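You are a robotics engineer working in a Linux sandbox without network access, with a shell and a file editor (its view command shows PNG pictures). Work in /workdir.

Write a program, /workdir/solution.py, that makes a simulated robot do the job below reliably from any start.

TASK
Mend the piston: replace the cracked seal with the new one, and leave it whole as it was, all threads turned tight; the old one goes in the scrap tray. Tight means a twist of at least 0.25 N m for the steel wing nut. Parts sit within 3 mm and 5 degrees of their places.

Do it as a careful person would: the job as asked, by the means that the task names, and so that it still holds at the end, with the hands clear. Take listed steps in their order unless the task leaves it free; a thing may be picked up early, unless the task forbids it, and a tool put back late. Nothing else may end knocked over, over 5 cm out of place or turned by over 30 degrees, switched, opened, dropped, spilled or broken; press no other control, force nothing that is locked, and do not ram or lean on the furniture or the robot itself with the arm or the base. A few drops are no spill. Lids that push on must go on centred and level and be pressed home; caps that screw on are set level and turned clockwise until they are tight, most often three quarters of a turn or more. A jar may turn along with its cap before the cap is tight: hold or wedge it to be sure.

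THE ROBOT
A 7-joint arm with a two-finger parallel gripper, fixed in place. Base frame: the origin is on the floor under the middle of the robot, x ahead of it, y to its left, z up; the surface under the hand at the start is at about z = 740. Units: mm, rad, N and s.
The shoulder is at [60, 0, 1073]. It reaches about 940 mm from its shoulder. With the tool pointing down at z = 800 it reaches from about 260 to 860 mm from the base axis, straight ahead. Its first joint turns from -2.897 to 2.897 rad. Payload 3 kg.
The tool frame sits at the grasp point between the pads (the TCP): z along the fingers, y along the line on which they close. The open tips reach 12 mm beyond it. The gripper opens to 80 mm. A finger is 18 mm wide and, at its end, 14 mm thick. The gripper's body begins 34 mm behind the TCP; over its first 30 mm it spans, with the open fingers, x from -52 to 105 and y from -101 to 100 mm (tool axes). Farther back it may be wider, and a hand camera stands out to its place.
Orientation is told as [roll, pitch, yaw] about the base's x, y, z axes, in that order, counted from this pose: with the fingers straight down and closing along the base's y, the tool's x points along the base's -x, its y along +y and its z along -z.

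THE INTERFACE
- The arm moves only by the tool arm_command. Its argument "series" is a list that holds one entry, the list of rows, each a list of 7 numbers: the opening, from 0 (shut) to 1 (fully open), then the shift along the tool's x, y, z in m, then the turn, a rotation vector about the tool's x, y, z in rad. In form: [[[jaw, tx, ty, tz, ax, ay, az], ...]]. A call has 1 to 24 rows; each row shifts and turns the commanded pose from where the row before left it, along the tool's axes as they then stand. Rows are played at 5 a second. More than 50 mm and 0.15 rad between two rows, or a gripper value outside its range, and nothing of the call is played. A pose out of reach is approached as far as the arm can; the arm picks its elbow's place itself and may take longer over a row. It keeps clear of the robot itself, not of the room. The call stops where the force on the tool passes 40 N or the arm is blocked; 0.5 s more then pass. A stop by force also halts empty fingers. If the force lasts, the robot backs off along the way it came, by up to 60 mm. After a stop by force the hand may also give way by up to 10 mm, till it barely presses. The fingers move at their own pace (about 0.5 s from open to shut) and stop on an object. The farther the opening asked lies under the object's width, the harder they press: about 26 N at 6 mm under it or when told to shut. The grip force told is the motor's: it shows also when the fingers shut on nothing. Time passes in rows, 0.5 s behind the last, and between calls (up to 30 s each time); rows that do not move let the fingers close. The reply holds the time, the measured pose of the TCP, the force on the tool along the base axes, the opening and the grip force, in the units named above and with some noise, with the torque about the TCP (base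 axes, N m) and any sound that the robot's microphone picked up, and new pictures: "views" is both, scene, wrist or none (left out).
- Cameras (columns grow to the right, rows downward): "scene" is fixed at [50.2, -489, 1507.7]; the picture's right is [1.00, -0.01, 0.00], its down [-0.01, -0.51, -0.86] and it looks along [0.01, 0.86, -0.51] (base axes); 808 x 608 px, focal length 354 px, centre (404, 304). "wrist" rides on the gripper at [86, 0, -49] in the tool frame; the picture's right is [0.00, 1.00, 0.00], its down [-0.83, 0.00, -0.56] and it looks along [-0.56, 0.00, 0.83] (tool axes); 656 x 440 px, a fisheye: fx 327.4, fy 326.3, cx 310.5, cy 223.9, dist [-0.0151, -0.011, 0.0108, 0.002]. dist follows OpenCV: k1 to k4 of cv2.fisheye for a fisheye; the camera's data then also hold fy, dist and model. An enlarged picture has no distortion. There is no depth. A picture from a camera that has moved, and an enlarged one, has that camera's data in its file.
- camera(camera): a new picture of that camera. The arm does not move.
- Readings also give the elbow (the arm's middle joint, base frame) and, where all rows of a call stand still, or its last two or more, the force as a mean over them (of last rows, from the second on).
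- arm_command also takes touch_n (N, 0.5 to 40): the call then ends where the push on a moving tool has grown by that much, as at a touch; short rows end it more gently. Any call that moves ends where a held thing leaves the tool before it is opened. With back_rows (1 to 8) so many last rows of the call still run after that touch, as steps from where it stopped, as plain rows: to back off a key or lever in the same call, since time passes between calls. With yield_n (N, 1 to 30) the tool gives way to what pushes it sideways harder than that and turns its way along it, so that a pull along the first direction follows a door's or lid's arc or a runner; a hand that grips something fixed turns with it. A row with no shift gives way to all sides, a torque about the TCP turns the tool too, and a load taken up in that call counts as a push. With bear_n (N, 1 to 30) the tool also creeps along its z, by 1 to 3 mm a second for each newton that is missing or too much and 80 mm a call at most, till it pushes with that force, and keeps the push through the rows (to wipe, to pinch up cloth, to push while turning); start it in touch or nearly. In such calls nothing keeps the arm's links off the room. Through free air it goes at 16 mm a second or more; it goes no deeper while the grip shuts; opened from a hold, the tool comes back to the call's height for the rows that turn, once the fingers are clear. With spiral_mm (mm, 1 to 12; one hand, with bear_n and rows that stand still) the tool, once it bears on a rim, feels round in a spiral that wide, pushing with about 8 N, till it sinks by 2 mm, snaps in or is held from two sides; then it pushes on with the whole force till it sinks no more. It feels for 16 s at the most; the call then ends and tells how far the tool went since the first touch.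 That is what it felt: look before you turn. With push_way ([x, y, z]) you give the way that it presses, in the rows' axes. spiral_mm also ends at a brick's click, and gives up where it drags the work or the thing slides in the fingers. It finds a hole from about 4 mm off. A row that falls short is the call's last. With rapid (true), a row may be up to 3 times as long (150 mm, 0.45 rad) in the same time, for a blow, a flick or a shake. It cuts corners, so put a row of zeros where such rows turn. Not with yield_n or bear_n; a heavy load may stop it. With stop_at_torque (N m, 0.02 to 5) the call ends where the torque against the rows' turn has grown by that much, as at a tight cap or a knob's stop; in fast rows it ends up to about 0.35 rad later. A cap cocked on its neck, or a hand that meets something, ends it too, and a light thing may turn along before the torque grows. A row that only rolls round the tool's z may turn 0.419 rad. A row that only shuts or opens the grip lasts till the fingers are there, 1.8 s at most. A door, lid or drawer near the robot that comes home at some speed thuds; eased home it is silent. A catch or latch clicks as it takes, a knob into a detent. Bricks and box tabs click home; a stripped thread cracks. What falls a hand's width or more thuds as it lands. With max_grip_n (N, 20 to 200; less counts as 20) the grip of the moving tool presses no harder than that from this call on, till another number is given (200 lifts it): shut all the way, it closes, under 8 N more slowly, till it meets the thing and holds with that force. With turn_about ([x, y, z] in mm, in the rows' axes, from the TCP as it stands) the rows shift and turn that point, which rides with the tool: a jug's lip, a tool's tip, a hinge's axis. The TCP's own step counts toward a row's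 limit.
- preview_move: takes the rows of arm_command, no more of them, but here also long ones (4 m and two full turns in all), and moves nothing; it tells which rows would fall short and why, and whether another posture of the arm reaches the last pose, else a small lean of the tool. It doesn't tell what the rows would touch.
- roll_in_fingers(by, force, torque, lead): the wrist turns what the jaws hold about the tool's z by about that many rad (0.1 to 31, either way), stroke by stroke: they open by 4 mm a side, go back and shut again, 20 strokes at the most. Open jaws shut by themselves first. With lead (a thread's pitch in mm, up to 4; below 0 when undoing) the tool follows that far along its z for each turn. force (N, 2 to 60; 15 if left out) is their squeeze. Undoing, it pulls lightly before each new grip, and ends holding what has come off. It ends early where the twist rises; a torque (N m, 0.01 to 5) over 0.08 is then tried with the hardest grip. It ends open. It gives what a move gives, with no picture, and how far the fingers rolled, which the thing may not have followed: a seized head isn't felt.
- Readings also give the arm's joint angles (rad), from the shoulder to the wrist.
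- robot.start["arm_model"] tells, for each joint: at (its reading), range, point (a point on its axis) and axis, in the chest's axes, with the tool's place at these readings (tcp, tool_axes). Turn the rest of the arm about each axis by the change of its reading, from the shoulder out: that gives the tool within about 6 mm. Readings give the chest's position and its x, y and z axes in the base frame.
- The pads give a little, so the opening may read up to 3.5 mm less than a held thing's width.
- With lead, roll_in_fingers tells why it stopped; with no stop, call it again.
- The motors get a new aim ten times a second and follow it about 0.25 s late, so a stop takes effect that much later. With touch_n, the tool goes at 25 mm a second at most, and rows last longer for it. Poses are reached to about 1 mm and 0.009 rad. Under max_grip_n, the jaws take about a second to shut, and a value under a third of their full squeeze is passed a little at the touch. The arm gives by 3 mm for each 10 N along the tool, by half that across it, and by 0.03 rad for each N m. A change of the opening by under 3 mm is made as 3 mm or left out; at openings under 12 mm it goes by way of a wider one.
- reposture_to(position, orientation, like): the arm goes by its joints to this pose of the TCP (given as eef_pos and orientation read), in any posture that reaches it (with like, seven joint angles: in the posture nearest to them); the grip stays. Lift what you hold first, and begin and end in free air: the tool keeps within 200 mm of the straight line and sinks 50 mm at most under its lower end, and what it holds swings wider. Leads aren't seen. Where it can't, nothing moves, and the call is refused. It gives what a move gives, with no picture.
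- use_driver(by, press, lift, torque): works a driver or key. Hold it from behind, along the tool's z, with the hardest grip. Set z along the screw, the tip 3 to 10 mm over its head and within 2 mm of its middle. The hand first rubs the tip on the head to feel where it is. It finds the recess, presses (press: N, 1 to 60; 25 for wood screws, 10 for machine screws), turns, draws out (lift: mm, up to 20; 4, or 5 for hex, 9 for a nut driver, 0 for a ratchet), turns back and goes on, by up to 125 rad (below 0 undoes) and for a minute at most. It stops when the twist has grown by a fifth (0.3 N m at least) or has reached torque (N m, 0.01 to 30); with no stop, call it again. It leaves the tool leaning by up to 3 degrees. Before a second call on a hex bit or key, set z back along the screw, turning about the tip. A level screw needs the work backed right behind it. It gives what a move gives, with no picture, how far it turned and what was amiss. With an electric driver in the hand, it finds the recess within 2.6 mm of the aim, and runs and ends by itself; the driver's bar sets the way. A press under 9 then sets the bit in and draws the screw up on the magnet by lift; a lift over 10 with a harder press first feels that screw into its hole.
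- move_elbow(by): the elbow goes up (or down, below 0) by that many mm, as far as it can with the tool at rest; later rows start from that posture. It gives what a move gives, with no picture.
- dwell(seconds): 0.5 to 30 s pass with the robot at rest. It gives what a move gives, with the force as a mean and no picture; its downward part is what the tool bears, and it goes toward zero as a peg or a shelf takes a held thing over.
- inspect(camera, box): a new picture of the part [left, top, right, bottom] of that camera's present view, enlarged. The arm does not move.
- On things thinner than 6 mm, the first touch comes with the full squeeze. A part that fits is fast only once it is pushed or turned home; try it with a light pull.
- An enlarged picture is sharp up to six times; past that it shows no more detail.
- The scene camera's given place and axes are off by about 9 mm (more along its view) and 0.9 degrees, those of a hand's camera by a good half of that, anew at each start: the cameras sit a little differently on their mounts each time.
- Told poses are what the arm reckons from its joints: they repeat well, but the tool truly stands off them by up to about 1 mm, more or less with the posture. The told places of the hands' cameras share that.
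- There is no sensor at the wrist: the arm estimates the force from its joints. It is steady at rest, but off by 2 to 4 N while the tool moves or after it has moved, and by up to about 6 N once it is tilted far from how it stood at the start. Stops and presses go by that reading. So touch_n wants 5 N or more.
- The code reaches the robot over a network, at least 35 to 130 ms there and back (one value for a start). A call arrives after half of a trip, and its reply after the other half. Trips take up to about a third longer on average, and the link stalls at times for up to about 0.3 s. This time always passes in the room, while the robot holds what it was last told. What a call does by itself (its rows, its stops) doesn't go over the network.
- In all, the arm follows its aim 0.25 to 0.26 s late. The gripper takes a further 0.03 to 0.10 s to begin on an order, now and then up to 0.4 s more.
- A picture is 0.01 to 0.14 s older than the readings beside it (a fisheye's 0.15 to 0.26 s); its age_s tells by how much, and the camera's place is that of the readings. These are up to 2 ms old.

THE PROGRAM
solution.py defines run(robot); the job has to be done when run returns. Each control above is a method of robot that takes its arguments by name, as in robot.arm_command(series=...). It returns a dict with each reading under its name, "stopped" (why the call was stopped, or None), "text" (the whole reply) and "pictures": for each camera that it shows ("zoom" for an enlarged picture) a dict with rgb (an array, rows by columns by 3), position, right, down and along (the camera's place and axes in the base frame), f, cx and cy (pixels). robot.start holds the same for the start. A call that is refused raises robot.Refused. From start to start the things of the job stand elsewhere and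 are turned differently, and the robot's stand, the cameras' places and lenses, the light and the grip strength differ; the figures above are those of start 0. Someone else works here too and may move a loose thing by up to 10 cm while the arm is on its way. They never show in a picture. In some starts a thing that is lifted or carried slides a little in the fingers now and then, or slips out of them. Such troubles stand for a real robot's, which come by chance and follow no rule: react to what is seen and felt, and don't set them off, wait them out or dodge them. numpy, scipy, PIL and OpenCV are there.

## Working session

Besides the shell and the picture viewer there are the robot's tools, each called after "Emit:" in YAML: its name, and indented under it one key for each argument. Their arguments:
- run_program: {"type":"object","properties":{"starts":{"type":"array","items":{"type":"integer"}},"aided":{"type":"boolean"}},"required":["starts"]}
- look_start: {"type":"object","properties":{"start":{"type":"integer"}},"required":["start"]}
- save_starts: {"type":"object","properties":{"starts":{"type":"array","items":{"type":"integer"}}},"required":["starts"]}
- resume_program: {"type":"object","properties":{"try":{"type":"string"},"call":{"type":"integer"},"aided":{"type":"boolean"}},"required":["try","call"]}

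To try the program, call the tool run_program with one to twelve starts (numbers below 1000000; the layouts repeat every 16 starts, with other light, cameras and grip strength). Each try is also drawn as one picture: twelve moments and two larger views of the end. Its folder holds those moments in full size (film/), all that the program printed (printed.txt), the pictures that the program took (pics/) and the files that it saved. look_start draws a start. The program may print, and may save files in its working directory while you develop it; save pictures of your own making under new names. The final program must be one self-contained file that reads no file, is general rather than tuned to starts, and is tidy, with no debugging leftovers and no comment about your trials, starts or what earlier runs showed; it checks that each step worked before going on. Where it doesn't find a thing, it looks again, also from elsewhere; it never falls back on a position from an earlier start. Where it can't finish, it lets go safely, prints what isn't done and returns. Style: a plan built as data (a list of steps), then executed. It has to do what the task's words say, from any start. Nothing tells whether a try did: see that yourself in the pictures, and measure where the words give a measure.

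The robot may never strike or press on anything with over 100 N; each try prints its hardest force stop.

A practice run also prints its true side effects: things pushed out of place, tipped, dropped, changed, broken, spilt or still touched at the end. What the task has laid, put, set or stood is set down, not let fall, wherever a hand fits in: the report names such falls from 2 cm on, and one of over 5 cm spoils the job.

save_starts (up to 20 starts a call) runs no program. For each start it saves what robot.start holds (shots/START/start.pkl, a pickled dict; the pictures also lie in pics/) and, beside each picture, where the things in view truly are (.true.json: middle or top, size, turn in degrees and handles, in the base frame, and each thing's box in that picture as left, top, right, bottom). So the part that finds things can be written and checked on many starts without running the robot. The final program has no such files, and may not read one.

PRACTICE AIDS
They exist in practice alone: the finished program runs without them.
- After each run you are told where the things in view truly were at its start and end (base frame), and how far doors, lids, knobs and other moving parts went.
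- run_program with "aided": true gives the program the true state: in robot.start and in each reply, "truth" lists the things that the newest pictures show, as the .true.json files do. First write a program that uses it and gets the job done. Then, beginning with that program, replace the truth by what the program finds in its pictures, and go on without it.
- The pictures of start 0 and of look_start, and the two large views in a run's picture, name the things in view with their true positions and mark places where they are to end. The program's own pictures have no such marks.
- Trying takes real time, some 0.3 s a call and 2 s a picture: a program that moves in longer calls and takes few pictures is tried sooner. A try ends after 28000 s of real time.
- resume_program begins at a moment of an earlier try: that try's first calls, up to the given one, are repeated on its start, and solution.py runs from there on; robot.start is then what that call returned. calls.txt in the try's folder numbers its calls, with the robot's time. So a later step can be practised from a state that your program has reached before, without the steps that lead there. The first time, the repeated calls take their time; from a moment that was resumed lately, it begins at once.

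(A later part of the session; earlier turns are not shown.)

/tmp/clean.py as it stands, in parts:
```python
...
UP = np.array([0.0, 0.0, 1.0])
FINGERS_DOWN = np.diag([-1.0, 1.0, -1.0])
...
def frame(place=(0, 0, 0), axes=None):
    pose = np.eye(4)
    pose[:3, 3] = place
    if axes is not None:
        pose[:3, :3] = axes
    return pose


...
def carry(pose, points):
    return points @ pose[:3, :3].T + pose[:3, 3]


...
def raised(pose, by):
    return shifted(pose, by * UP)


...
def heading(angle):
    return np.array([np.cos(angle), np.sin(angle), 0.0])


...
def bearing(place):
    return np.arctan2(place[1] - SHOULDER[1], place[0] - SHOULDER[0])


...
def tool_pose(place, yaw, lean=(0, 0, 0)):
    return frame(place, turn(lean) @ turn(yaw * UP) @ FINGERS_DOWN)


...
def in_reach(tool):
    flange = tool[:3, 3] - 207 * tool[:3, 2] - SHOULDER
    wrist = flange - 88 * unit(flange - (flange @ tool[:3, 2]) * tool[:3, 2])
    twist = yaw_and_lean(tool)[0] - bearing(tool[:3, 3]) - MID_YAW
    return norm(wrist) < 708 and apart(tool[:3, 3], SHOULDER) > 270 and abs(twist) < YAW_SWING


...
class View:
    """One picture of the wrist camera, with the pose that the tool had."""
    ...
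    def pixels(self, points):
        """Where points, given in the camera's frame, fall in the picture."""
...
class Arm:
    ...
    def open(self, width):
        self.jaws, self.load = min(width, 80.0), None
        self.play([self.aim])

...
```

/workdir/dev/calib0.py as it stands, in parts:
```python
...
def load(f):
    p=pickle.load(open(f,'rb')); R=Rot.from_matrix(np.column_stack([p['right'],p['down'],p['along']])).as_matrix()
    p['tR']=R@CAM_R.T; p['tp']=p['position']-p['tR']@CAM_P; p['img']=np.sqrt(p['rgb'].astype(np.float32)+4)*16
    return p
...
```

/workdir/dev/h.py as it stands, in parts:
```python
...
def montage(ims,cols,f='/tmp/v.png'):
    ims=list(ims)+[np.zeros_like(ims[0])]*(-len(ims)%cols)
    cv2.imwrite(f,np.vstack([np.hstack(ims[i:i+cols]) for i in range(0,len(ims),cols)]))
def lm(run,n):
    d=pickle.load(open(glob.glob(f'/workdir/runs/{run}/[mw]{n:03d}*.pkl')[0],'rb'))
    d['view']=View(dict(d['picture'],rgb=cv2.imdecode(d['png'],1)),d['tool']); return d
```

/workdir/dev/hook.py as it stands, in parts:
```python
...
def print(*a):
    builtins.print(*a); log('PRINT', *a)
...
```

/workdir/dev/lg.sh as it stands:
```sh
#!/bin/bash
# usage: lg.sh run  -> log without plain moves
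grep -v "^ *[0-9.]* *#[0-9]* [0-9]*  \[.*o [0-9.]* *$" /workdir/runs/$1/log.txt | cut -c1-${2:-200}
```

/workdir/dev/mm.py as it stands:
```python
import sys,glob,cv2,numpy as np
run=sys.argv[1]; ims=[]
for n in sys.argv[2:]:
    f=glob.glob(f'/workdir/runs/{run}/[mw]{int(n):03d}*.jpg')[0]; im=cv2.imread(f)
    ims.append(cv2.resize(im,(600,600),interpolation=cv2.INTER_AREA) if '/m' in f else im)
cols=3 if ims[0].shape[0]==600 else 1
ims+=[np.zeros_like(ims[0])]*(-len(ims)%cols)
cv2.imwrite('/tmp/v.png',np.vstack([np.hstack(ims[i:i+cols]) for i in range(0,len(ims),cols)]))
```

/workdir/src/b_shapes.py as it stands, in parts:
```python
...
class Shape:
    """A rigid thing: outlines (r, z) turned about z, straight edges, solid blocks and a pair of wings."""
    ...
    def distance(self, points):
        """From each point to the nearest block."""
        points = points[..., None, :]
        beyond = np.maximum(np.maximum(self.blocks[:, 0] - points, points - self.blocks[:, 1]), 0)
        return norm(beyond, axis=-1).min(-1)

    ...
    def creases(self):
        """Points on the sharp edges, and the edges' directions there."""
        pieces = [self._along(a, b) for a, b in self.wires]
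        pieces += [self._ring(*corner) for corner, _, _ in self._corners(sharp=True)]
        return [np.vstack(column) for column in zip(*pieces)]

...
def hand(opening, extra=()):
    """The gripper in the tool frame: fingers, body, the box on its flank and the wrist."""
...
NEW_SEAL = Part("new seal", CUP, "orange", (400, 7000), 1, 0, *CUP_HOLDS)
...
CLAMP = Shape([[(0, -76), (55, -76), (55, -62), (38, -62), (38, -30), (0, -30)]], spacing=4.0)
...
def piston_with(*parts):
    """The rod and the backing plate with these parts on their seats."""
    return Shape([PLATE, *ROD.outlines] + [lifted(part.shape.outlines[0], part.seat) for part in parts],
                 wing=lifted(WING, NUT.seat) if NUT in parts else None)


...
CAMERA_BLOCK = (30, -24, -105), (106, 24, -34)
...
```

```bash
cd /workdir; dev/lg.sh 013_start13 190 | grep -v "TRUE\|#" | awk '/STEP fit/{f=1} f' | head -30; for r in 012_start2 013_start0 013_start1 013_start6 013_start12; do grep "match .*_nut" runs/$r/log.txt | awk '{for(i=1;i<=NF;i++) if($i=="share") printf "%s ", $(i+1)}'; echo; done; ls runs/013_start13 | head -20; ls runs/013_start13/film
```

```text
 248.1 === STEP fit new seal
 248.1 seated new seal
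 248.1 put_on new seal
 248.1 pick_up new seal
 248.1   roomiest [ 790.83 -231.79  920.3 ] [-0.31  0.   -0.    0.  ] room 30.0
 253.3   match 040_cup [ 848.28 -249.45  740.44] yaw 0.0 tilt 0.0 share 0.93 moved [0.26 0.49 0.15] cpu 0.7
 253.3   roomiest [ 848.28 -249.45  759.44] [-0.31 -0.07 -0.23  0.  ] room 0.0
 253.3   roomiest [ 848.28 -249.45  759.44] [-0.31 -0.07 -0.23  0.  ] room 0.0
 253.3   roomiest [ 856.48 -223.51  759.44] [-0.31 -0.07 -0.23  0.  ] room 0.0
 253.3   roomiest [ 856.48 -223.51  759.44] [-0.31 -0.07 -0.23  0.  ] room 0.0
 253.3   roomiest [ 840.07 -275.38  759.44] [-0.31 -0.07 -0.23  0.  ] room 0.0
 253.3   roomiest [ 840.07 -275.38  759.44] [-0.31 -0.07 -0.23  0.  ] room 0.0
 253.3 PRINT Trouble: the hand does not fit in at the new seal.
 253.3 recover 
 253.3 seated new seal
 253.3 put_on new seal
 253.3 pick_up new seal
 253.3   roomiest [ 791.07 -231.34  920.3 ] [-0.31  0.   -0.    0.  ] room 30.0
 256.0   match 041_cup [ 848.31 -249.5   740.61] yaw -1.6 tilt 0.0 share 0.93 moved [ 0.03 -0.05  0.31] cpu 0.7
 256.0   roomiest [ 848.31 -249.5   759.61] [-0.31 -0.07 -0.23  0.  ] room 0.0
 256.0   roomiest [ 848.31 -249.5   759.61] [-0.31 -0.07 -0.23  0.  ] room 0.0
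 256.0   roomiest [ 856.51 -223.56  759.61] [-0.31 -0.07 -0.23  0.  ] room 0.0
 256.0   roomiest [ 856.51 -223.56  759.61] [-0.31 -0.07 -0.23  0.  ] room 0.0
 256.0   roomiest [ 840.1  -275.43  759.61] [-0.31 -0.07 -0.23  0.  ] room 0.0
 256.0   roomiest [ 840.1  -275.43  759.61] [-0.31 -0.07 -0.23  0.  ] room 0.0
 256.0 PRINT Trouble: the hand does not fit in at the new seal.
 256.0 recover 
 256.0 seated new seal
 256.0 put_on new seal
 256.0 pick_up new seal
0.78 0.87 0.94 0.88 0.89 0.90 0.85 0.85 0.89 0.90 0.85 0.86 0.85 0.84 0.90 0.80 0.70 0.84 0.90 0.80 0.91 0.91 0.94 0.94 0.90 0.95 0.96 0.90 0.90 0.95 0.94 0.95 0.95 0.92 0.45 0.80 
0.79 0.83 0.84 0.83 0.82 0.86 0.85 0.84 0.83 0.81 0.81 0.80 0.78 0.78 0.65 0.84 0.82 0.78 0.79 0.63 0.77 0.73 0.72 0.72 0.82 0.82 0.77 0.79 0.79 0.80 0.78 0.78 0.79 0.78 0.79 0.81 0.81 0.80 0.46 0.80 
0.80 0.87 0.89 0.87 0.81 0.88 0.88 0.86 0.80 0.83 0.86 0.85 0.84 0.83 0.74 0.65 0.70 0.12 0.05 0.68 0.79 0.46 0.48 0.86 0.83 0.88 0.87 0.85 0.85 0.80 0.84 0.83 0.85 0.81 0.85 0.81 0.83 0.80 0.89 0.51 0.44 0.82 
0.87 0.87 0.87 0.89 0.87 0.89 0.88 0.86 0.88 0.91 0.89 0.88 0.90 0.89 0.85 0.71 0.80 0.85 0.77 0.77 0.77 0.77 0.81 0.84 0.84 0.78 0.85 0.81 0.80 0.82 0.79 0.85 0.82 0.80 0.54 
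0.78 0.84 0.87 0.88 0.91 0.90 0.89 0.87 0.90 0.82 0.86 0.89 0.85 0.86 0.79 0.67 0.84 0.92 0.85 0.87 0.86 0.80 0.91 0.86 0.89 0.85 0.92 0.88 0.91 0.83 0.95 0.90 0.42 0.92 0.51 0.47 0.80 0.50 0.81 
cal2.pkl
cal5.pkl
calls.txt
film
film.png
log.txt
m003_piston.jpg
m003_piston.pkl
m004_piston.jpg
m004_piston.pkl
m005_piston.jpg
m005_piston.pkl
m006_piston.jpg
m006_piston.pkl
m010_cup.jpg
m010_cup.pkl
m012_tray.jpg
m012_tray.pkl
m013_nut.jpg
m013_nut.pkl
00_0s.png
01_16s.png
02_34s.png
03_60s.png
04_77s.png
05_94s.png
06_111s.png
07_133s.png
08_158s.png
09_197s.png
10_235s.png
11_267s.png
```

View /workdir/runs/013_start13/film.png

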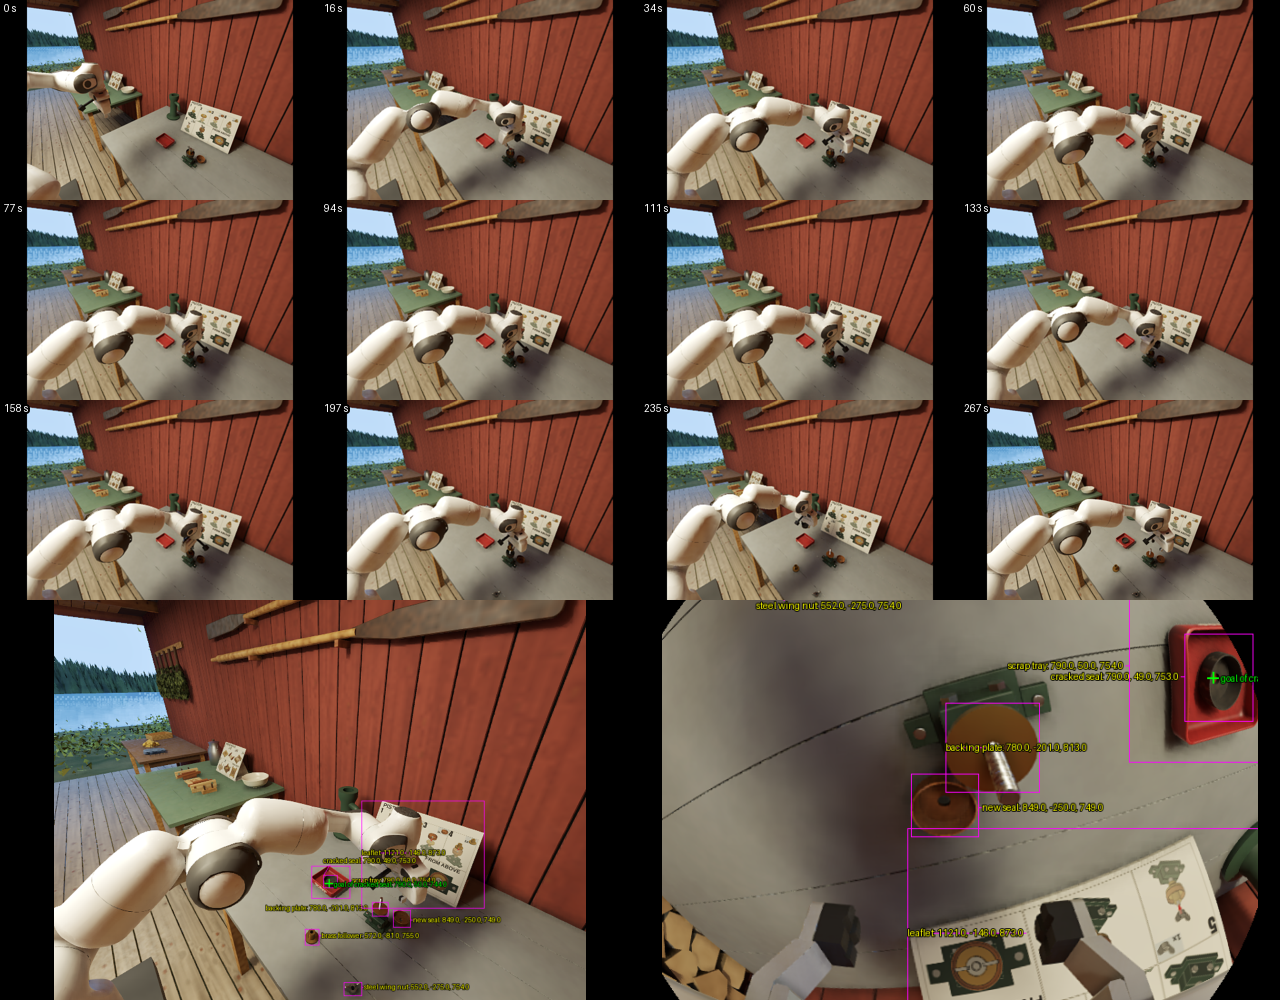

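```bash
cd /workdir; cat > dev/t15.py <<'E'
exec(open('/workdir/dev/h.py').read())
d=lm('013_start13',40)
piston=d['piston']; print(piston[:3,3])
seal=d['pose'][:3,3]
bodies=[(piston_with(),piston),(CLAMP,piston)]
pts=np.vstack([carry(p,s.creases[0][::3]) for s,p in bodies]); pts=np.vstack([pts-k*UP for k in range(0,130,16)]); pts=pts[pts[:,2]>740]
b=bearing(seal)
for hold in (NEW_SEAL.hold,*NEW_SEAL.other_holds):
  res=[]
  for dy in np.arange(-1.8,3.4,0.13):
    for lean in (-.3,-.24,-.2,-.16,.16,.2,.24,.3):
        yaw=b+dy; place=seal+hold.height*UP
        t=tool_pose(place+hold.offset*heading(yaw+np.pi/2),yaw,lean*heading(yaw+np.pi/2))
        if not(in_reach(t) and in_reach(raised(t,100))): continue
        body=hand(hold.width+10,[CAMERA_BLOCK]); q=carry(inv(t),pts)
        dist=[Shape(blocks=[bl]).distance(q).min() for bl in body.blocks]
        res.append((round(min(dist[:-2]+dist[-1:]),1),round(dist[-2],1),round(dy,2),lean,int(np.argmin(dist))))
  print(hold,sorted(res)[::-1][:8])
E
python3 dev/t15.py | sed 's/np.float64//g'
```

```text
[ 779.76 -200.26  816.3 ]
Hold(height=19, width=56.5, yaws=(), offset=0.0) [((0.0), (0.0), (3.27), 0.3, 7), ((0.0), (0.0), (3.27), 0.24, 8), ((0.0), (0.0), (3.14), 0.3, 8), ((0.0), (0.0), (3.14), 0.24, 8), ((0.0), (0.0), (3.01), 0.3, 8), ((0.0), (0.0), (3.01), 0.24, 8), ((0.0), (0.0), (2.88), 0.3, 8), ((0.0), (0.0), (2.88), 0.24, 8)]
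Hold(height=19, width=2.5, yaws=(), offset=27.2) [((1.3), (0.0), (3.14), 0.24, 9), ((0.2), (0.0), (3.14), 0.3, 9), ((0.0), (2.1), (1.19), -0.3, 0), ((0.0), (0.9), (1.19), -0.24, 0), ((0.0), (0.0), (3.27), 0.3, 7), ((0.0), (0.0), (3.01), 0.3, 8), ((0.0), (0.0), (3.01), 0.24, 8), ((0.0), (0.0), (2.88), 0.3, 8)]
Hold(height=19, width=2.5, yaws=(), offset=-27.2) [((0.0), (0.0), (3.27), 0.3, 7), ((0.0), (0.0), (3.27), 0.24, 8), ((0.0), (0.0), (3.14), 0.3, 8), ((0.0), (0.0), (3.14), 0.24, 8), ((0.0), (0.0), (3.01), 0.3, 8), ((0.0), (0.0), (2.88), 0.3, 8), ((0.0), (0.0), (0.28), -0.3, 6), ((0.0), (0.0), (0.15), -0.3, 7)]
```

```bash
cd /workdir; cat > dev/t16.py <<'E'
exec(open('/workdir/dev/h.py').read())
ims=[]
for s in (0,11,13,5,8,12):
    st=pickle.load(open(f'/workdir/shots/{s}/start.pkl','rb')); p=st['pictures']['scene']
    tool=frame(st['eef_pos'],Rotation.from_euler('xyz',st['orientation']).as_matrix()@FINGERS_DOWN)
    cam=frame(p['position'],np.column_stack([p['right'],p['down'],p['along']]))
    v=View(p,tool); K=4
    im=cv2.resize(p['rgb'][...,::-1],None,fx=K,fy=K,interpolation=cv2.INTER_CUBIC)
    for lo,hi in hand(80,[CAMERA_BLOCK]).blocks:
        cs=np.array(list(product(*zip(lo,hi)))); px=v.pixels(carry(inv(cam)@tool,cs))*K+K/2
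        for i in range(8):
            for j in (1,2,4):
                if i&j==0: cv2.line(im,tuple(px[i].astype(int)),tuple(px[i|j].astype(int)),(0,255,0),1)
    c=(v.pixels(carry(inv(cam)@tool,np.array([0,0,-120.])))*K).astype(int)
    im=np.pad(im,((300,300),(300,300),(0,0)))
    ims.append(im[c[1]:c[1]+600,c[0]:c[0]+600]); print(s,st['eef_pos'],st['orientation'],p['position'])
montage(ims,3)
E
python3 dev/t16.py
```

```text
0 [310.7, 272.1, 1135.8] [-0.002, 0.0, 0.0] [  50.2 -489.  1507.7]
11 [437.2, -286.6, 1128.2] [0.0, 0.0, -0.002] [  61.5 -496.1 1350.2]
13 [400.3, 189.0, 1135.4] [0.0, 0.0, -0.002] [ 227.9 -491.6 1508.6]
5 [199.6, 350.9, 1093.0] [0.0, 0.0, 0.0] [ 400.2  645.7 1502.1]
8 [145.3, 462.6, 1117.3] [0.0, 0.0, 0.0] [  58.2  643.3 1347. ]
12 [273.5, 488.4, 1152.8] [0.0, 0.0, 0.0] [  49.  -639.4 1347.5]
```

View /tmp/v.png

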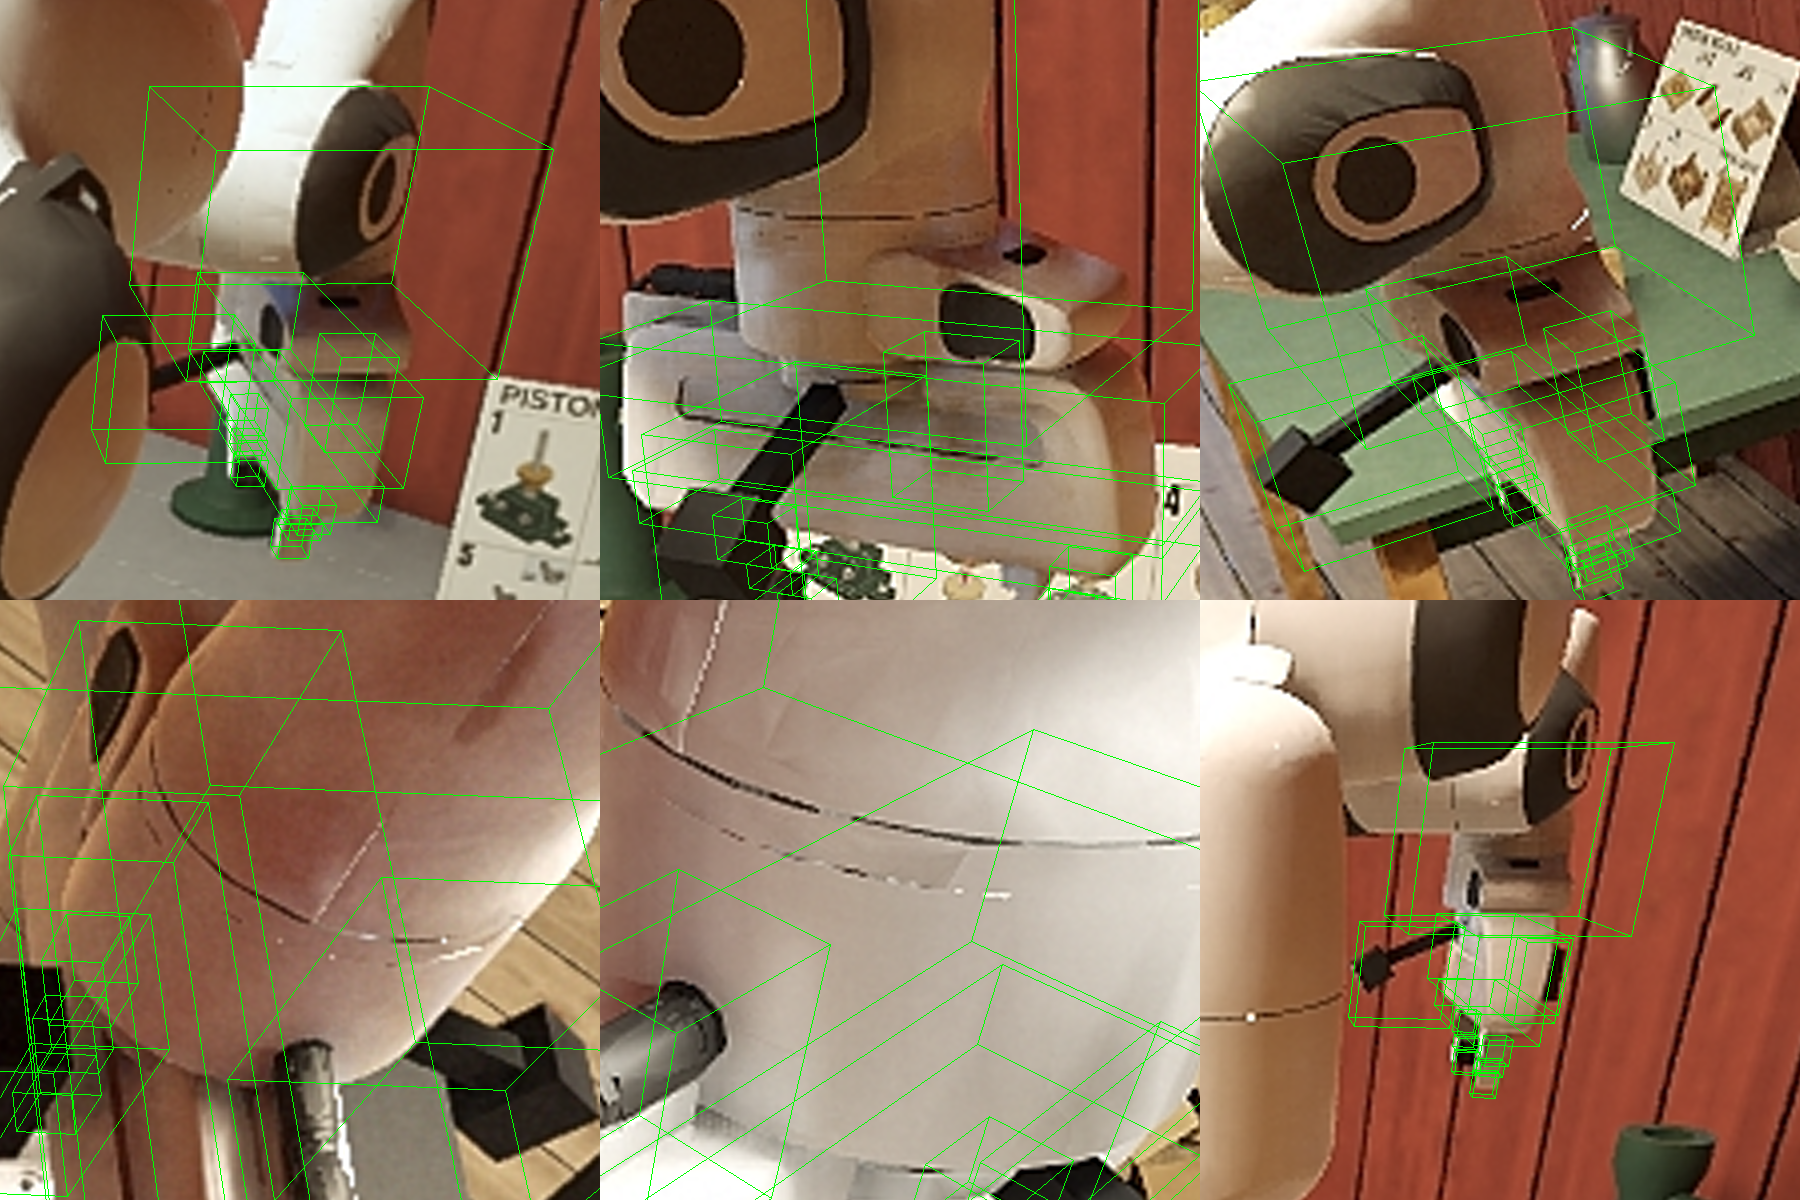

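```bash
cd /workdir; grep -n "touch_n" runs/013_start0/log.txt | head -12 | cut -c1-250; echo; awk '/touch_n.: 8/{c++} c>=2' runs/013_start0/log.txt | head -24 | cut -c1-250; for r in 013_start1 013_start6 013_start12; do echo $r; grep "touch_n" runs/$r/log.txt | head -8 | cut -c1-200; done
```

```text
58:  53.4       #43 9 {'touch_n': 8} [620.7, 481.8, 862.4] [-0.002, 0.002, -0.786] F [-0.4, 0.3, 2.0] Tz 0.02 o 66.1 
123: 149.6       #106 4 {'touch_n': 8} [621.7, 480.9, 871.6] [0.0, 0.005, 2.403] F [5.3, -0.3, -7.1] Tz 0.08 o 21.3 
125: 150.9       #107 2 {'touch_n': 15} [621.5, 481.0, 872.8] [0.002, 0.0, 2.41] F [9.1, 1.6, -14.9] Tz 0.09 o 21.3 
146: 168.2       #122 8 {'touch_n': 8} [621.1, 481.0, 871.6] [0.003, 0.002, -0.745] F [-0.1, -0.4, 1.4] Tz 0.18 o 66.1 ['stops so far: 1, the hardest at 40 N']
151: 173.8       #125 4 {'touch_n': 8} [621.1, 481.4, 877.8] [0.0, -0.002, 2.389] F [-0.8, -1.0, 0.3] Tz 0.01 o 21.3 ['stops so far: 1, the hardest at 40 N']
153: 175.2       #126 2 {'touch_n': 15} [621.1, 481.7, 883.4] [0.0, 0.0, 2.389] F [-1.5, 0.0, -0.2] Tz -0.04 o 21.3 ['stops so far: 1, the hardest at 40 N']
177: 194.1       #142 9 {'touch_n': 8} [562.3, 319.4, 752.7] [-0.004, 0.0, 0.887] F [-0.2, -2.3, 0.6] Tz 0.12 o 44.1 ['stops so far: 1, the hardest at 40 N']
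199: 207.7       #153 12 {'touch_n': 6.0} [526.8, 259.6, 752.7] [0.012, -0.004, 0.511] F [0.1, -1.8, 0.2] Tz 0.23 o 21.3 ['stops so far: 1, the hardest at 40 N', 'stopped in row 12: the force on the tool changed by as much as was asked; the commanded
215: 228.7       #168 9 {'touch_n': 8} [620.6, 481.5, 847.4] [-0.003, -0.005, 0.714] F [0.4, -2.6, 1.3] Tz 0.04 o 46.5 ['stops so far: 1, the hardest at 40 N']
220: 232.1       #170 13 {'touch_n': 15} [620.5, 481.4, 896.8] [-0.003, -0.003, 0.714] F [0.8, -1.8, -1.6] Tz -0.14 o 23.8 ['stops so far: 1, the hardest at 40 N']
239: 244.3       #180 12 {'touch_n': 6.0} [400.5, 387.3, 767.8] [-0.011, -0.009, 0.852] F [0.3, -1.8, 1.6] Tz 0.06 o 23.8 ['stops so far: 1, the hardest at 40 N', 'stopped in row 12: the force on the tool changed by as much as was asked; the commande
253: 260.5       #193 9 {'touch_n': 8} [620.5, 480.6, 835.2] [-0.002, -0.002, 0.709] F [0.0, -2.4, 1.4] Tz -0.01 o 78.8 ['stops so far: 1, the hardest at 40 N']

 149.6       #106 4 {'touch_n': 8} [621.7, 480.9, 871.6] [0.0, 0.005, 2.403] F [5.3, -0.3, -7.1] Tz 0.08 o 21.3 
 150.9       TRUE steel wing nut [622.0, 481.0, 872.0] 138.0 0
 150.9       #107 2 {'touch_n': 15} [621.5, 481.0, 872.8] [0.002, 0.0, 2.41] F [9.1, 1.6, -14.9] Tz 0.09 o 21.3 
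 151.9       #108 2  [621.0, 481.9, 879.7] [0.002, -0.002, 2.417] F [1.5, -1.2, -0.5] Tz 0.05 o 20.6 ['stops so far: 1, the hardest at 40 N', 'stopped in row 2: the force on the tool passed its limit at 40 N (the readings are from after the stop); th
 152.8 PRINT Trouble: the arm fell short of its aim (stopped in row 2: the force on the tool passed its limit at 40 N (the readings are from after the stop); the commanded pose is now the measured one).
 152.8 recover 
 152.8       TRUE steel wing nut [622.0, 481.0, 872.0] 137.0 0
 152.8       #109 2  [620.2, 481.5, 919.1] [0.0, -0.001, 2.412] F [-0.2, -0.8, -0.4] Tz 0.05 o 0.0 ['stops so far: 1, the hardest at 40 N', 'stopped in row 2: the held thing left the tool; the commanded pose is now the measured one']
 153.7 PRINT Trouble: the wing nut slipped out of the fingers.
 153.7 recover 
 153.7       #110 1  [620.4, 481.5, 919.3] [0.0, -0.001, 2.412] F [-0.3, -0.9, -0.3] Tz 0.05 o 24.8 ['stops so far: 1, the hardest at 40 N']
 154.7       #111 1  [620.4, 481.5, 919.4] [0.0, -0.001, 2.412] F [-0.2, -0.9, -0.3] Tz 0.04 o 80.1 ['stops so far: 1, the hardest at 40 N']
 155.6       #112 13  [621.6, 481.9, 927.6] [0.002, 0.0, 0.709] F [-0.9, -1.2, 0.0] Tz 0.04 o 80.1 ['stops so far: 1, the hardest at 40 N']
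 159.8   match 025_nut [621.21 481.45 857.41] yaw 137.3 tilt 0.0 share 0.80 moved [-0.1   0.2  18.56] cpu 0.5
 159.8 take_off wing nut
 159.8 unscrew
 159.8       #115 1  [621.9, 481.4, 928.7] [0.002, -0.002, 0.709] F [-0.5, -2.1, -0.6] Tz 0.08 o 66.1 ['stops so far: 1, the hardest at 40 N']
 162.3   match 026_nut [621.23 481.49 857.48] yaw 137.3 tilt 0.0 share 0.78 moved [-0.08  0.24  0.07] cpu 0.4
 162.3       #118 11  [621.2, 481.0, 917.8] [0.002, 0.002, -0.749] F [0.5, -1.4, 0.6] Tz 0.02 o 66.1 ['stops so far: 1, the hardest at 40 N']
 165.6       #119 1  [621.6, 481.2, 912.6] [0.002, 0.002, -0.745] F [-0.1, -1.2, 0.6] Tz 0.04 o 66.1 ['stops so far: 1, the hardest at 40 N']
 166.3 grasp wing nut   
 166.3       #120 1  [621.6, 481.2, 912.8] [0.002, 0.0, -0.745] F [-0.1, -1.3, 0.5] Tz 0.04 o 66.1 ['stops so far: 1, the hardest at 40 N']
 167.1       #121 3  [621.6, 481.3, 902.5] [0.002, 0.002, -0.745] F [-0.4, -0.3, 0.3] Tz 0.07 o 66.1 ['stops so far: 1, the hardest at 40 N']
 168.2       #122 8 {'touch_n': 8} [621.1, 481.0, 871.6] [0.003, 0.002, -0.745] F [-0.1, -0.4, 1.4] Tz 0.18 o 66.1 ['stops so far: 1, the hardest at 40 N']
013_start1
  50.4       #40 9 {'touch_n': 8} [623.3, 411.1, 864.3] [0.0, 0.002, -0.78] F [-0.1, -0.1, -0.5] Tz 0.05 o 66.0 
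 152.2       #103 4 {'touch_n': 8} [622.4, 410.5, 872.6] [-0.002, -0.002, 2.328] F [-1.4, -1.1, -1.3] Tz 0.02 o 21.4 ['stopped in row 4: the force on the tool changed by as much as was asked; the comm
 164.4       #111 4 {'touch_n': 8} [622.6, 410.6, 873.5] [-0.004, 0.005, 2.323] F [-1.9, -1.0, -0.9] Tz 0.13 o 21.4 ['stopped in row 4: the force on the tool changed by as much as was asked; the comma
 176.1       #119 4 {'touch_n': 8} [622.9, 411.0, 879.0] [-0.002, 0.004, 2.318] F [0.5, -1.2, -1.1] Tz 0.05 o 21.4 
 177.5       #120 2 {'touch_n': 15} [623.1, 411.1, 884.2] [-0.002, 0.004, 2.318] F [1.2, -0.7, -1.7] Tz -0.06 o 21.4 
 190.6       #130 12 {'touch_n': 6.0} [672.3, 176.3, 755.2] [-0.007, -0.016, 0.279] F [0.2, 0.0, 0.3] Tz 0.24 o 21.1 ['stopped in row 12: the force on the tool changed by as much as was asked; the com
 208.9       #143 9 {'touch_n': 8} [623.6, 410.9, 849.4] [0.0, -0.002, 0.636] F [-1.5, -0.9, -0.5] Tz 0.24 o 46.1 
 212.6       #145 13 {'touch_n': 15} [622.9, 410.8, 868.0] [0.0, -0.003, 0.636] F [-1.2, 0.1, -0.4] Tz -0.06 o 9.1 ['stopped in row 6: the held thing left the tool; the commanded pose is now the measu
013_start6
  55.2       #43 9 {'touch_n': 8} [693.1, 268.7, 864.4] [-0.005, 0.004, -0.784] F [-0.5, -0.4, -0.1] Tz 0.0 o 65.9 
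 158.8       #106 4 {'touch_n': 8} [692.4, 269.0, 871.3] [0.002, 0.002, 2.367] F [-1.1, -0.5, -0.8] Tz -0.14 o 21.1 ['stopped in row 4: the force on the tool changed by as much as was asked; the comma
 169.7       #114 4 {'touch_n': 8} [692.8, 268.8, 877.6] [0.003, 0.003, 2.368] F [-1.5, -2.0, -1.1] Tz -0.05 o 21.0 
 171.1       #115 2 {'touch_n': 15} [693.1, 268.8, 884.8] [0.005, 0.003, 2.368] F [-1.1, -1.4, -0.7] Tz -0.06 o 21.0 
 184.4       #125 12 {'touch_n': 6.0} [619.7, 39.8, 754.1] [0.003, 0.005, 0.073] F [-1.2, -1.2, -0.8] Tz -0.21 o 21.0 ['stopped in row 12: the force on the tool changed by as much as was asked; the co
 202.8       #138 8 {'touch_n': 8} [693.0, 269.1, 848.5] [0.0, -0.002, 0.408] F [-0.9, -2.2, -2.1] Tz -0.2 o 46.1 
 206.2       #140 13 {'touch_n': 15} [692.4, 268.5, 899.2] [0.0, -0.002, 0.408] F [-0.4, -0.9, -2.0] Tz -0.26 o 22.1 
 223.2       #151 12 {'touch_n': 6.0} [468.7, 183.0, 768.8] [0.002, 0.0, -2.974] F [-0.9, -1.8, 0.3] Tz -0.03 o 22.1 ['stopped in row 12: the force on the tool changed by as much as was asked; the com
013_start12
  54.0       #43 9 {'touch_n': 8} [658.5, 304.4, 864.7] [-0.004, -0.003, -0.793] F [-0.3, -0.2, 0.2] Tz 0.02 o 65.9 
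 150.3       #106 4 {'touch_n': 8} [658.2, 304.2, 873.1] [-0.002, 0.002, 2.395] F [0.9, -2.6, -3.3] Tz 0.11 o 21.0 ['stopped in row 4: the force on the tool changed by as much as was asked; the comman
 161.0       #114 4 {'touch_n': 8} [658.2, 304.8, 877.5] [0.004, 0.003, 2.393] F [-0.5, -1.4, -2.9] Tz -0.12 o 21.0 
 162.4       #115 2 {'touch_n': 15} [657.7, 305.2, 883.8] [0.004, 0.003, 2.391] F [0.5, 1.3, -2.5] Tz -0.14 o 21.0 
 174.5       #125 12 {'touch_n': 6.0} [435.8, 397.5, 763.9] [-0.002, 0.002, 0.805] F [-0.2, -0.3, -0.8] Tz 0.16 o 20.6 ['stopped in row 12: the force on the tool changed by as much as was asked; the c
 192.9       #138 9 {'touch_n': 8} [657.3, 304.4, 848.8] [-0.007, 0.002, 0.47] F [-1.6, -0.1, 0.9] Tz 0.04 o 45.6 
 196.4       #140 13 {'touch_n': 15} [657.2, 304.7, 898.0] [-0.005, 0.007, 0.469] F [-0.8, 0.0, -4.1] Tz -0.04 o 22.1 
 208.7       #150 12 {'touch_n': 6.0} [426.0, 240.1, 768.6] [-0.002, 0.012, 0.574] F [0.6, -1.6, 1.5] Tz 0.09 o 22.1 ['stopped in row 12: the force on the tool changed by as much as was asked; the com
```

```bash
cd /workdir; for r in 013_start0 013_start1 013_start6 013_start12 013_start15; do echo $r; grep "match .*_nut" runs/$r/log.txt | awk '$6+0<745 || $7+0<745' | grep " 7[34][0-9]\.[0-9]* *\]" | cut -c1-130; done; ls runs/013_start15/m*nut.jpg | tail -8
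```

```text
013_start0
 186.1   match 028_nut [562.58 319.98 738.67] yaw 51.0 tilt 0.0 share 0.65 moved [10.08 18.38 -0.18] cpu 0.8
 191.6   match 029_nut [562.92 320.07 739.27] yaw 51.0 tilt 0.0 share 0.84 moved [0.33 0.09 0.6 ] cpu 0.4
 216.0   match 033_nut [527.17 260.02 738.83] yaw 29.4 tilt 0.0 share 0.79 moved [-0.83  0.02 -0.01] cpu 0.5
 367.7   match 057_nut [527.37 260.15 738.72] yaw 29.5 tilt 0.0 share 0.63 moved [ 0.19  0.13 -0.12] cpu 0.8
 372.0   match 058_nut [527.34 260.16 739.04] yaw 29.4 tilt 0.0 share 0.77 moved [-0.02  0.01  0.32] cpu 0.4
013_start1
 199.2   match 029_nut [672.7  176.45 740.21] yaw 10.5 tilt 0.0 share 0.65 moved [ 0.7   0.45 -0.38] cpu 0.5
 374.4   match 055_nut [672.43 177.64 739.95] yaw 9.6 tilt 0.0 share 0.70 moved [-0.27  1.2  -0.64] cpu 0.8
 379.6   match 056_nut [670.13 174.72 740.74] yaw 8.8 tilt 0.0 share 0.12 moved [-2.3  -2.92  0.79] cpu 0.4
 383.8   match 057_nut [639.62 212.39 741.04] yaw 150.4 tilt 0.0 share 0.05 moved [-32.81  34.74   0.45] cpu 0.7
 387.0   match 059_nut [623.37 241.53 739.83] yaw 34.2 tilt 0.0 share 0.68 moved [-4.26  2.05 -0.76] cpu 0.9
 392.7   match 060_nut [623.6  240.7  740.06] yaw 34.1 tilt 0.0 share 0.79 moved [ 0.23 -0.83  0.23] cpu 0.4
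013_start6
 193.3   match 029_nut [619.95  39.87 739.85] yaw 3.9 tilt 0.0 share 0.85 moved [-0.05 -0.13 -0.47] cpu 0.5
 466.6   match 073_nut [619.77  40.01 739.88] yaw 4.3 tilt 0.0 share 0.71 moved [-0.18  0.14 -0.43] cpu 0.7
 471.0   match 074_nut [619.97  39.79 740.06] yaw 4.0 tilt 0.0 share 0.80 moved [ 0.2  -0.23  0.18] cpu 0.4
013_start12
 182.8   match 029_nut [436.23 397.7  740.13] yaw 46.1 tilt 0.0 share 0.79 moved [ 0.23  1.7  -0.04] cpu 0.5
 373.3   match 060_nut [436.4  397.9  739.67] yaw 46.0 tilt 0.0 share 0.67 moved [ 0.17  0.2  -0.5 ] cpu 0.8
 378.3   match 061_nut [436.21 397.77 740.13] yaw 45.9 tilt 0.0 share 0.84 moved [-0.19 -0.14  0.46] cpu 0.4
013_start15
 182.3   match 029_nut [456.42 299.37 740.54] yaw 27.4 tilt 0.0 share 0.49 moved [ 0.42 -0.63  0.16] cpu 0.5
 186.3   match 030_nut [456.59 299.61 739.45] yaw 36.9 tilt 0.0 share 0.67 moved [-0.05  0.12 -0.93] cpu 0.9
 190.9   match 031_nut [456.68 299.48 740.13] yaw 36.9 tilt 0.0 share 0.79 moved [ 0.09 -0.12  0.68] cpu 0.4
 215.7   match 035_nut [455.46 300.81 740.3 ] yaw 45.4 tilt 0.0 share 0.47 moved [-0.54  0.81 -0.08] cpu 0.5
 219.7   match 036_nut [455.62 301.11 739.22] yaw 36.2 tilt 0.0 share 0.61 moved [-0.57  0.99 -1.16] cpu 0.9
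 224.5   match 037_nut [455.86 301.14 739.93] yaw 35.9 tilt 0.0 share 0.81 moved [0.24 0.03 0.71] cpu 0.4
 248.5   match 041_nut [455.62 299.96 740.31] yaw 29.2 tilt 0.0 share 0.50 moved [-0.38 -0.04 -0.07] cpu 0.5
 252.5   match 042_nut [455.63 300.03 739.15] yaw 36.9 tilt 0.0 share 0.62 moved [-0.44  0.05 -1.23] cpu 0.8
 257.2   match 043_nut [455.6  299.95 740.04] yaw 36.8 tilt 0.0 share 0.81 moved [-0.03 -0.08  0.89] cpu 0.4
 281.3   match 047_nut [456.22 299.33 740.42] yaw 57.9 tilt 0.0 share 0.46 moved [ 0.22 -0.67  0.04] cpu 0.5
 285.2   match 048_nut [455.95 299.58 739.27] yaw 37.0 tilt 0.0 share 0.63 moved [-0.82  0.42 -1.1 ] cpu 0.7
 289.6   match 049_nut [456.42 299.68 740.2 ] yaw 37.2 tilt 0.0 share 0.77 moved [0.47 0.09 0.93] cpu 0.4
 315.0   match 053_nut [458.4  297.22 740.3 ] yaw 27.8 tilt 0.0 share 0.47 moved [ 2.4  -2.78 -0.07] cpu 0.5
 318.9   match 054_nut [458.35 297.28 739.54] yaw 36.2 tilt 0.0 share 0.51 moved [ 2.13 -3.21 -0.83] cpu 0.9
 323.0   match 056_nut [728.01 331.92 741.18] yaw 42.2 tilt 0.0 share 0.27 moved [38.14 40.28  0.8 ] cpu 0.8
 332.1   match 058_nut [659.06 370.79 742.21] yaw 14.1 tilt 0.0 share 0.21 moved [12.69  5.86  1.83] cpu 0.8
 342.0   match 060_nut [659.98 371.73 738.97] yaw 73.8 tilt 0.0 share 0.24 moved [ 9.98 24.42 -1.41] cpu 0.8
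 345.7   match 061_nut [729.11 334.85 740.79] yaw 44.6 tilt 0.0 share 0.31 moved [ 5.75 29.18  0.41] cpu 0.7
 353.4   match 063_nut [723.66 331.68 741.09] yaw 48.4 tilt 0.0 share 0.36 moved [-9.58 14.6   0.71] cpu 0.7
 365.9   match 066_nut [481.54 481.08 744.9 ] yaw 133.3 tilt 0.0 share 0.17 moved [10.08  9.78  4.52] cpu 1.1
runs/013_start15/m053_nut.jpg
runs/013_start15/m054_nut.jpg
runs/013_start15/m056_nut.jpg
runs/013_start15/m058_nut.jpg
runs/013_start15/m060_nut.jpg
runs/013_start15/m061_nut.jpg
runs/013_start15/m063_nut.jpg
runs/013_start15/m066_nut.jpg
```

```bash
cd /workdir; python3 dev/mm.py 013_start15 29 30 31 54 61 63
```

```text
(no output)
```

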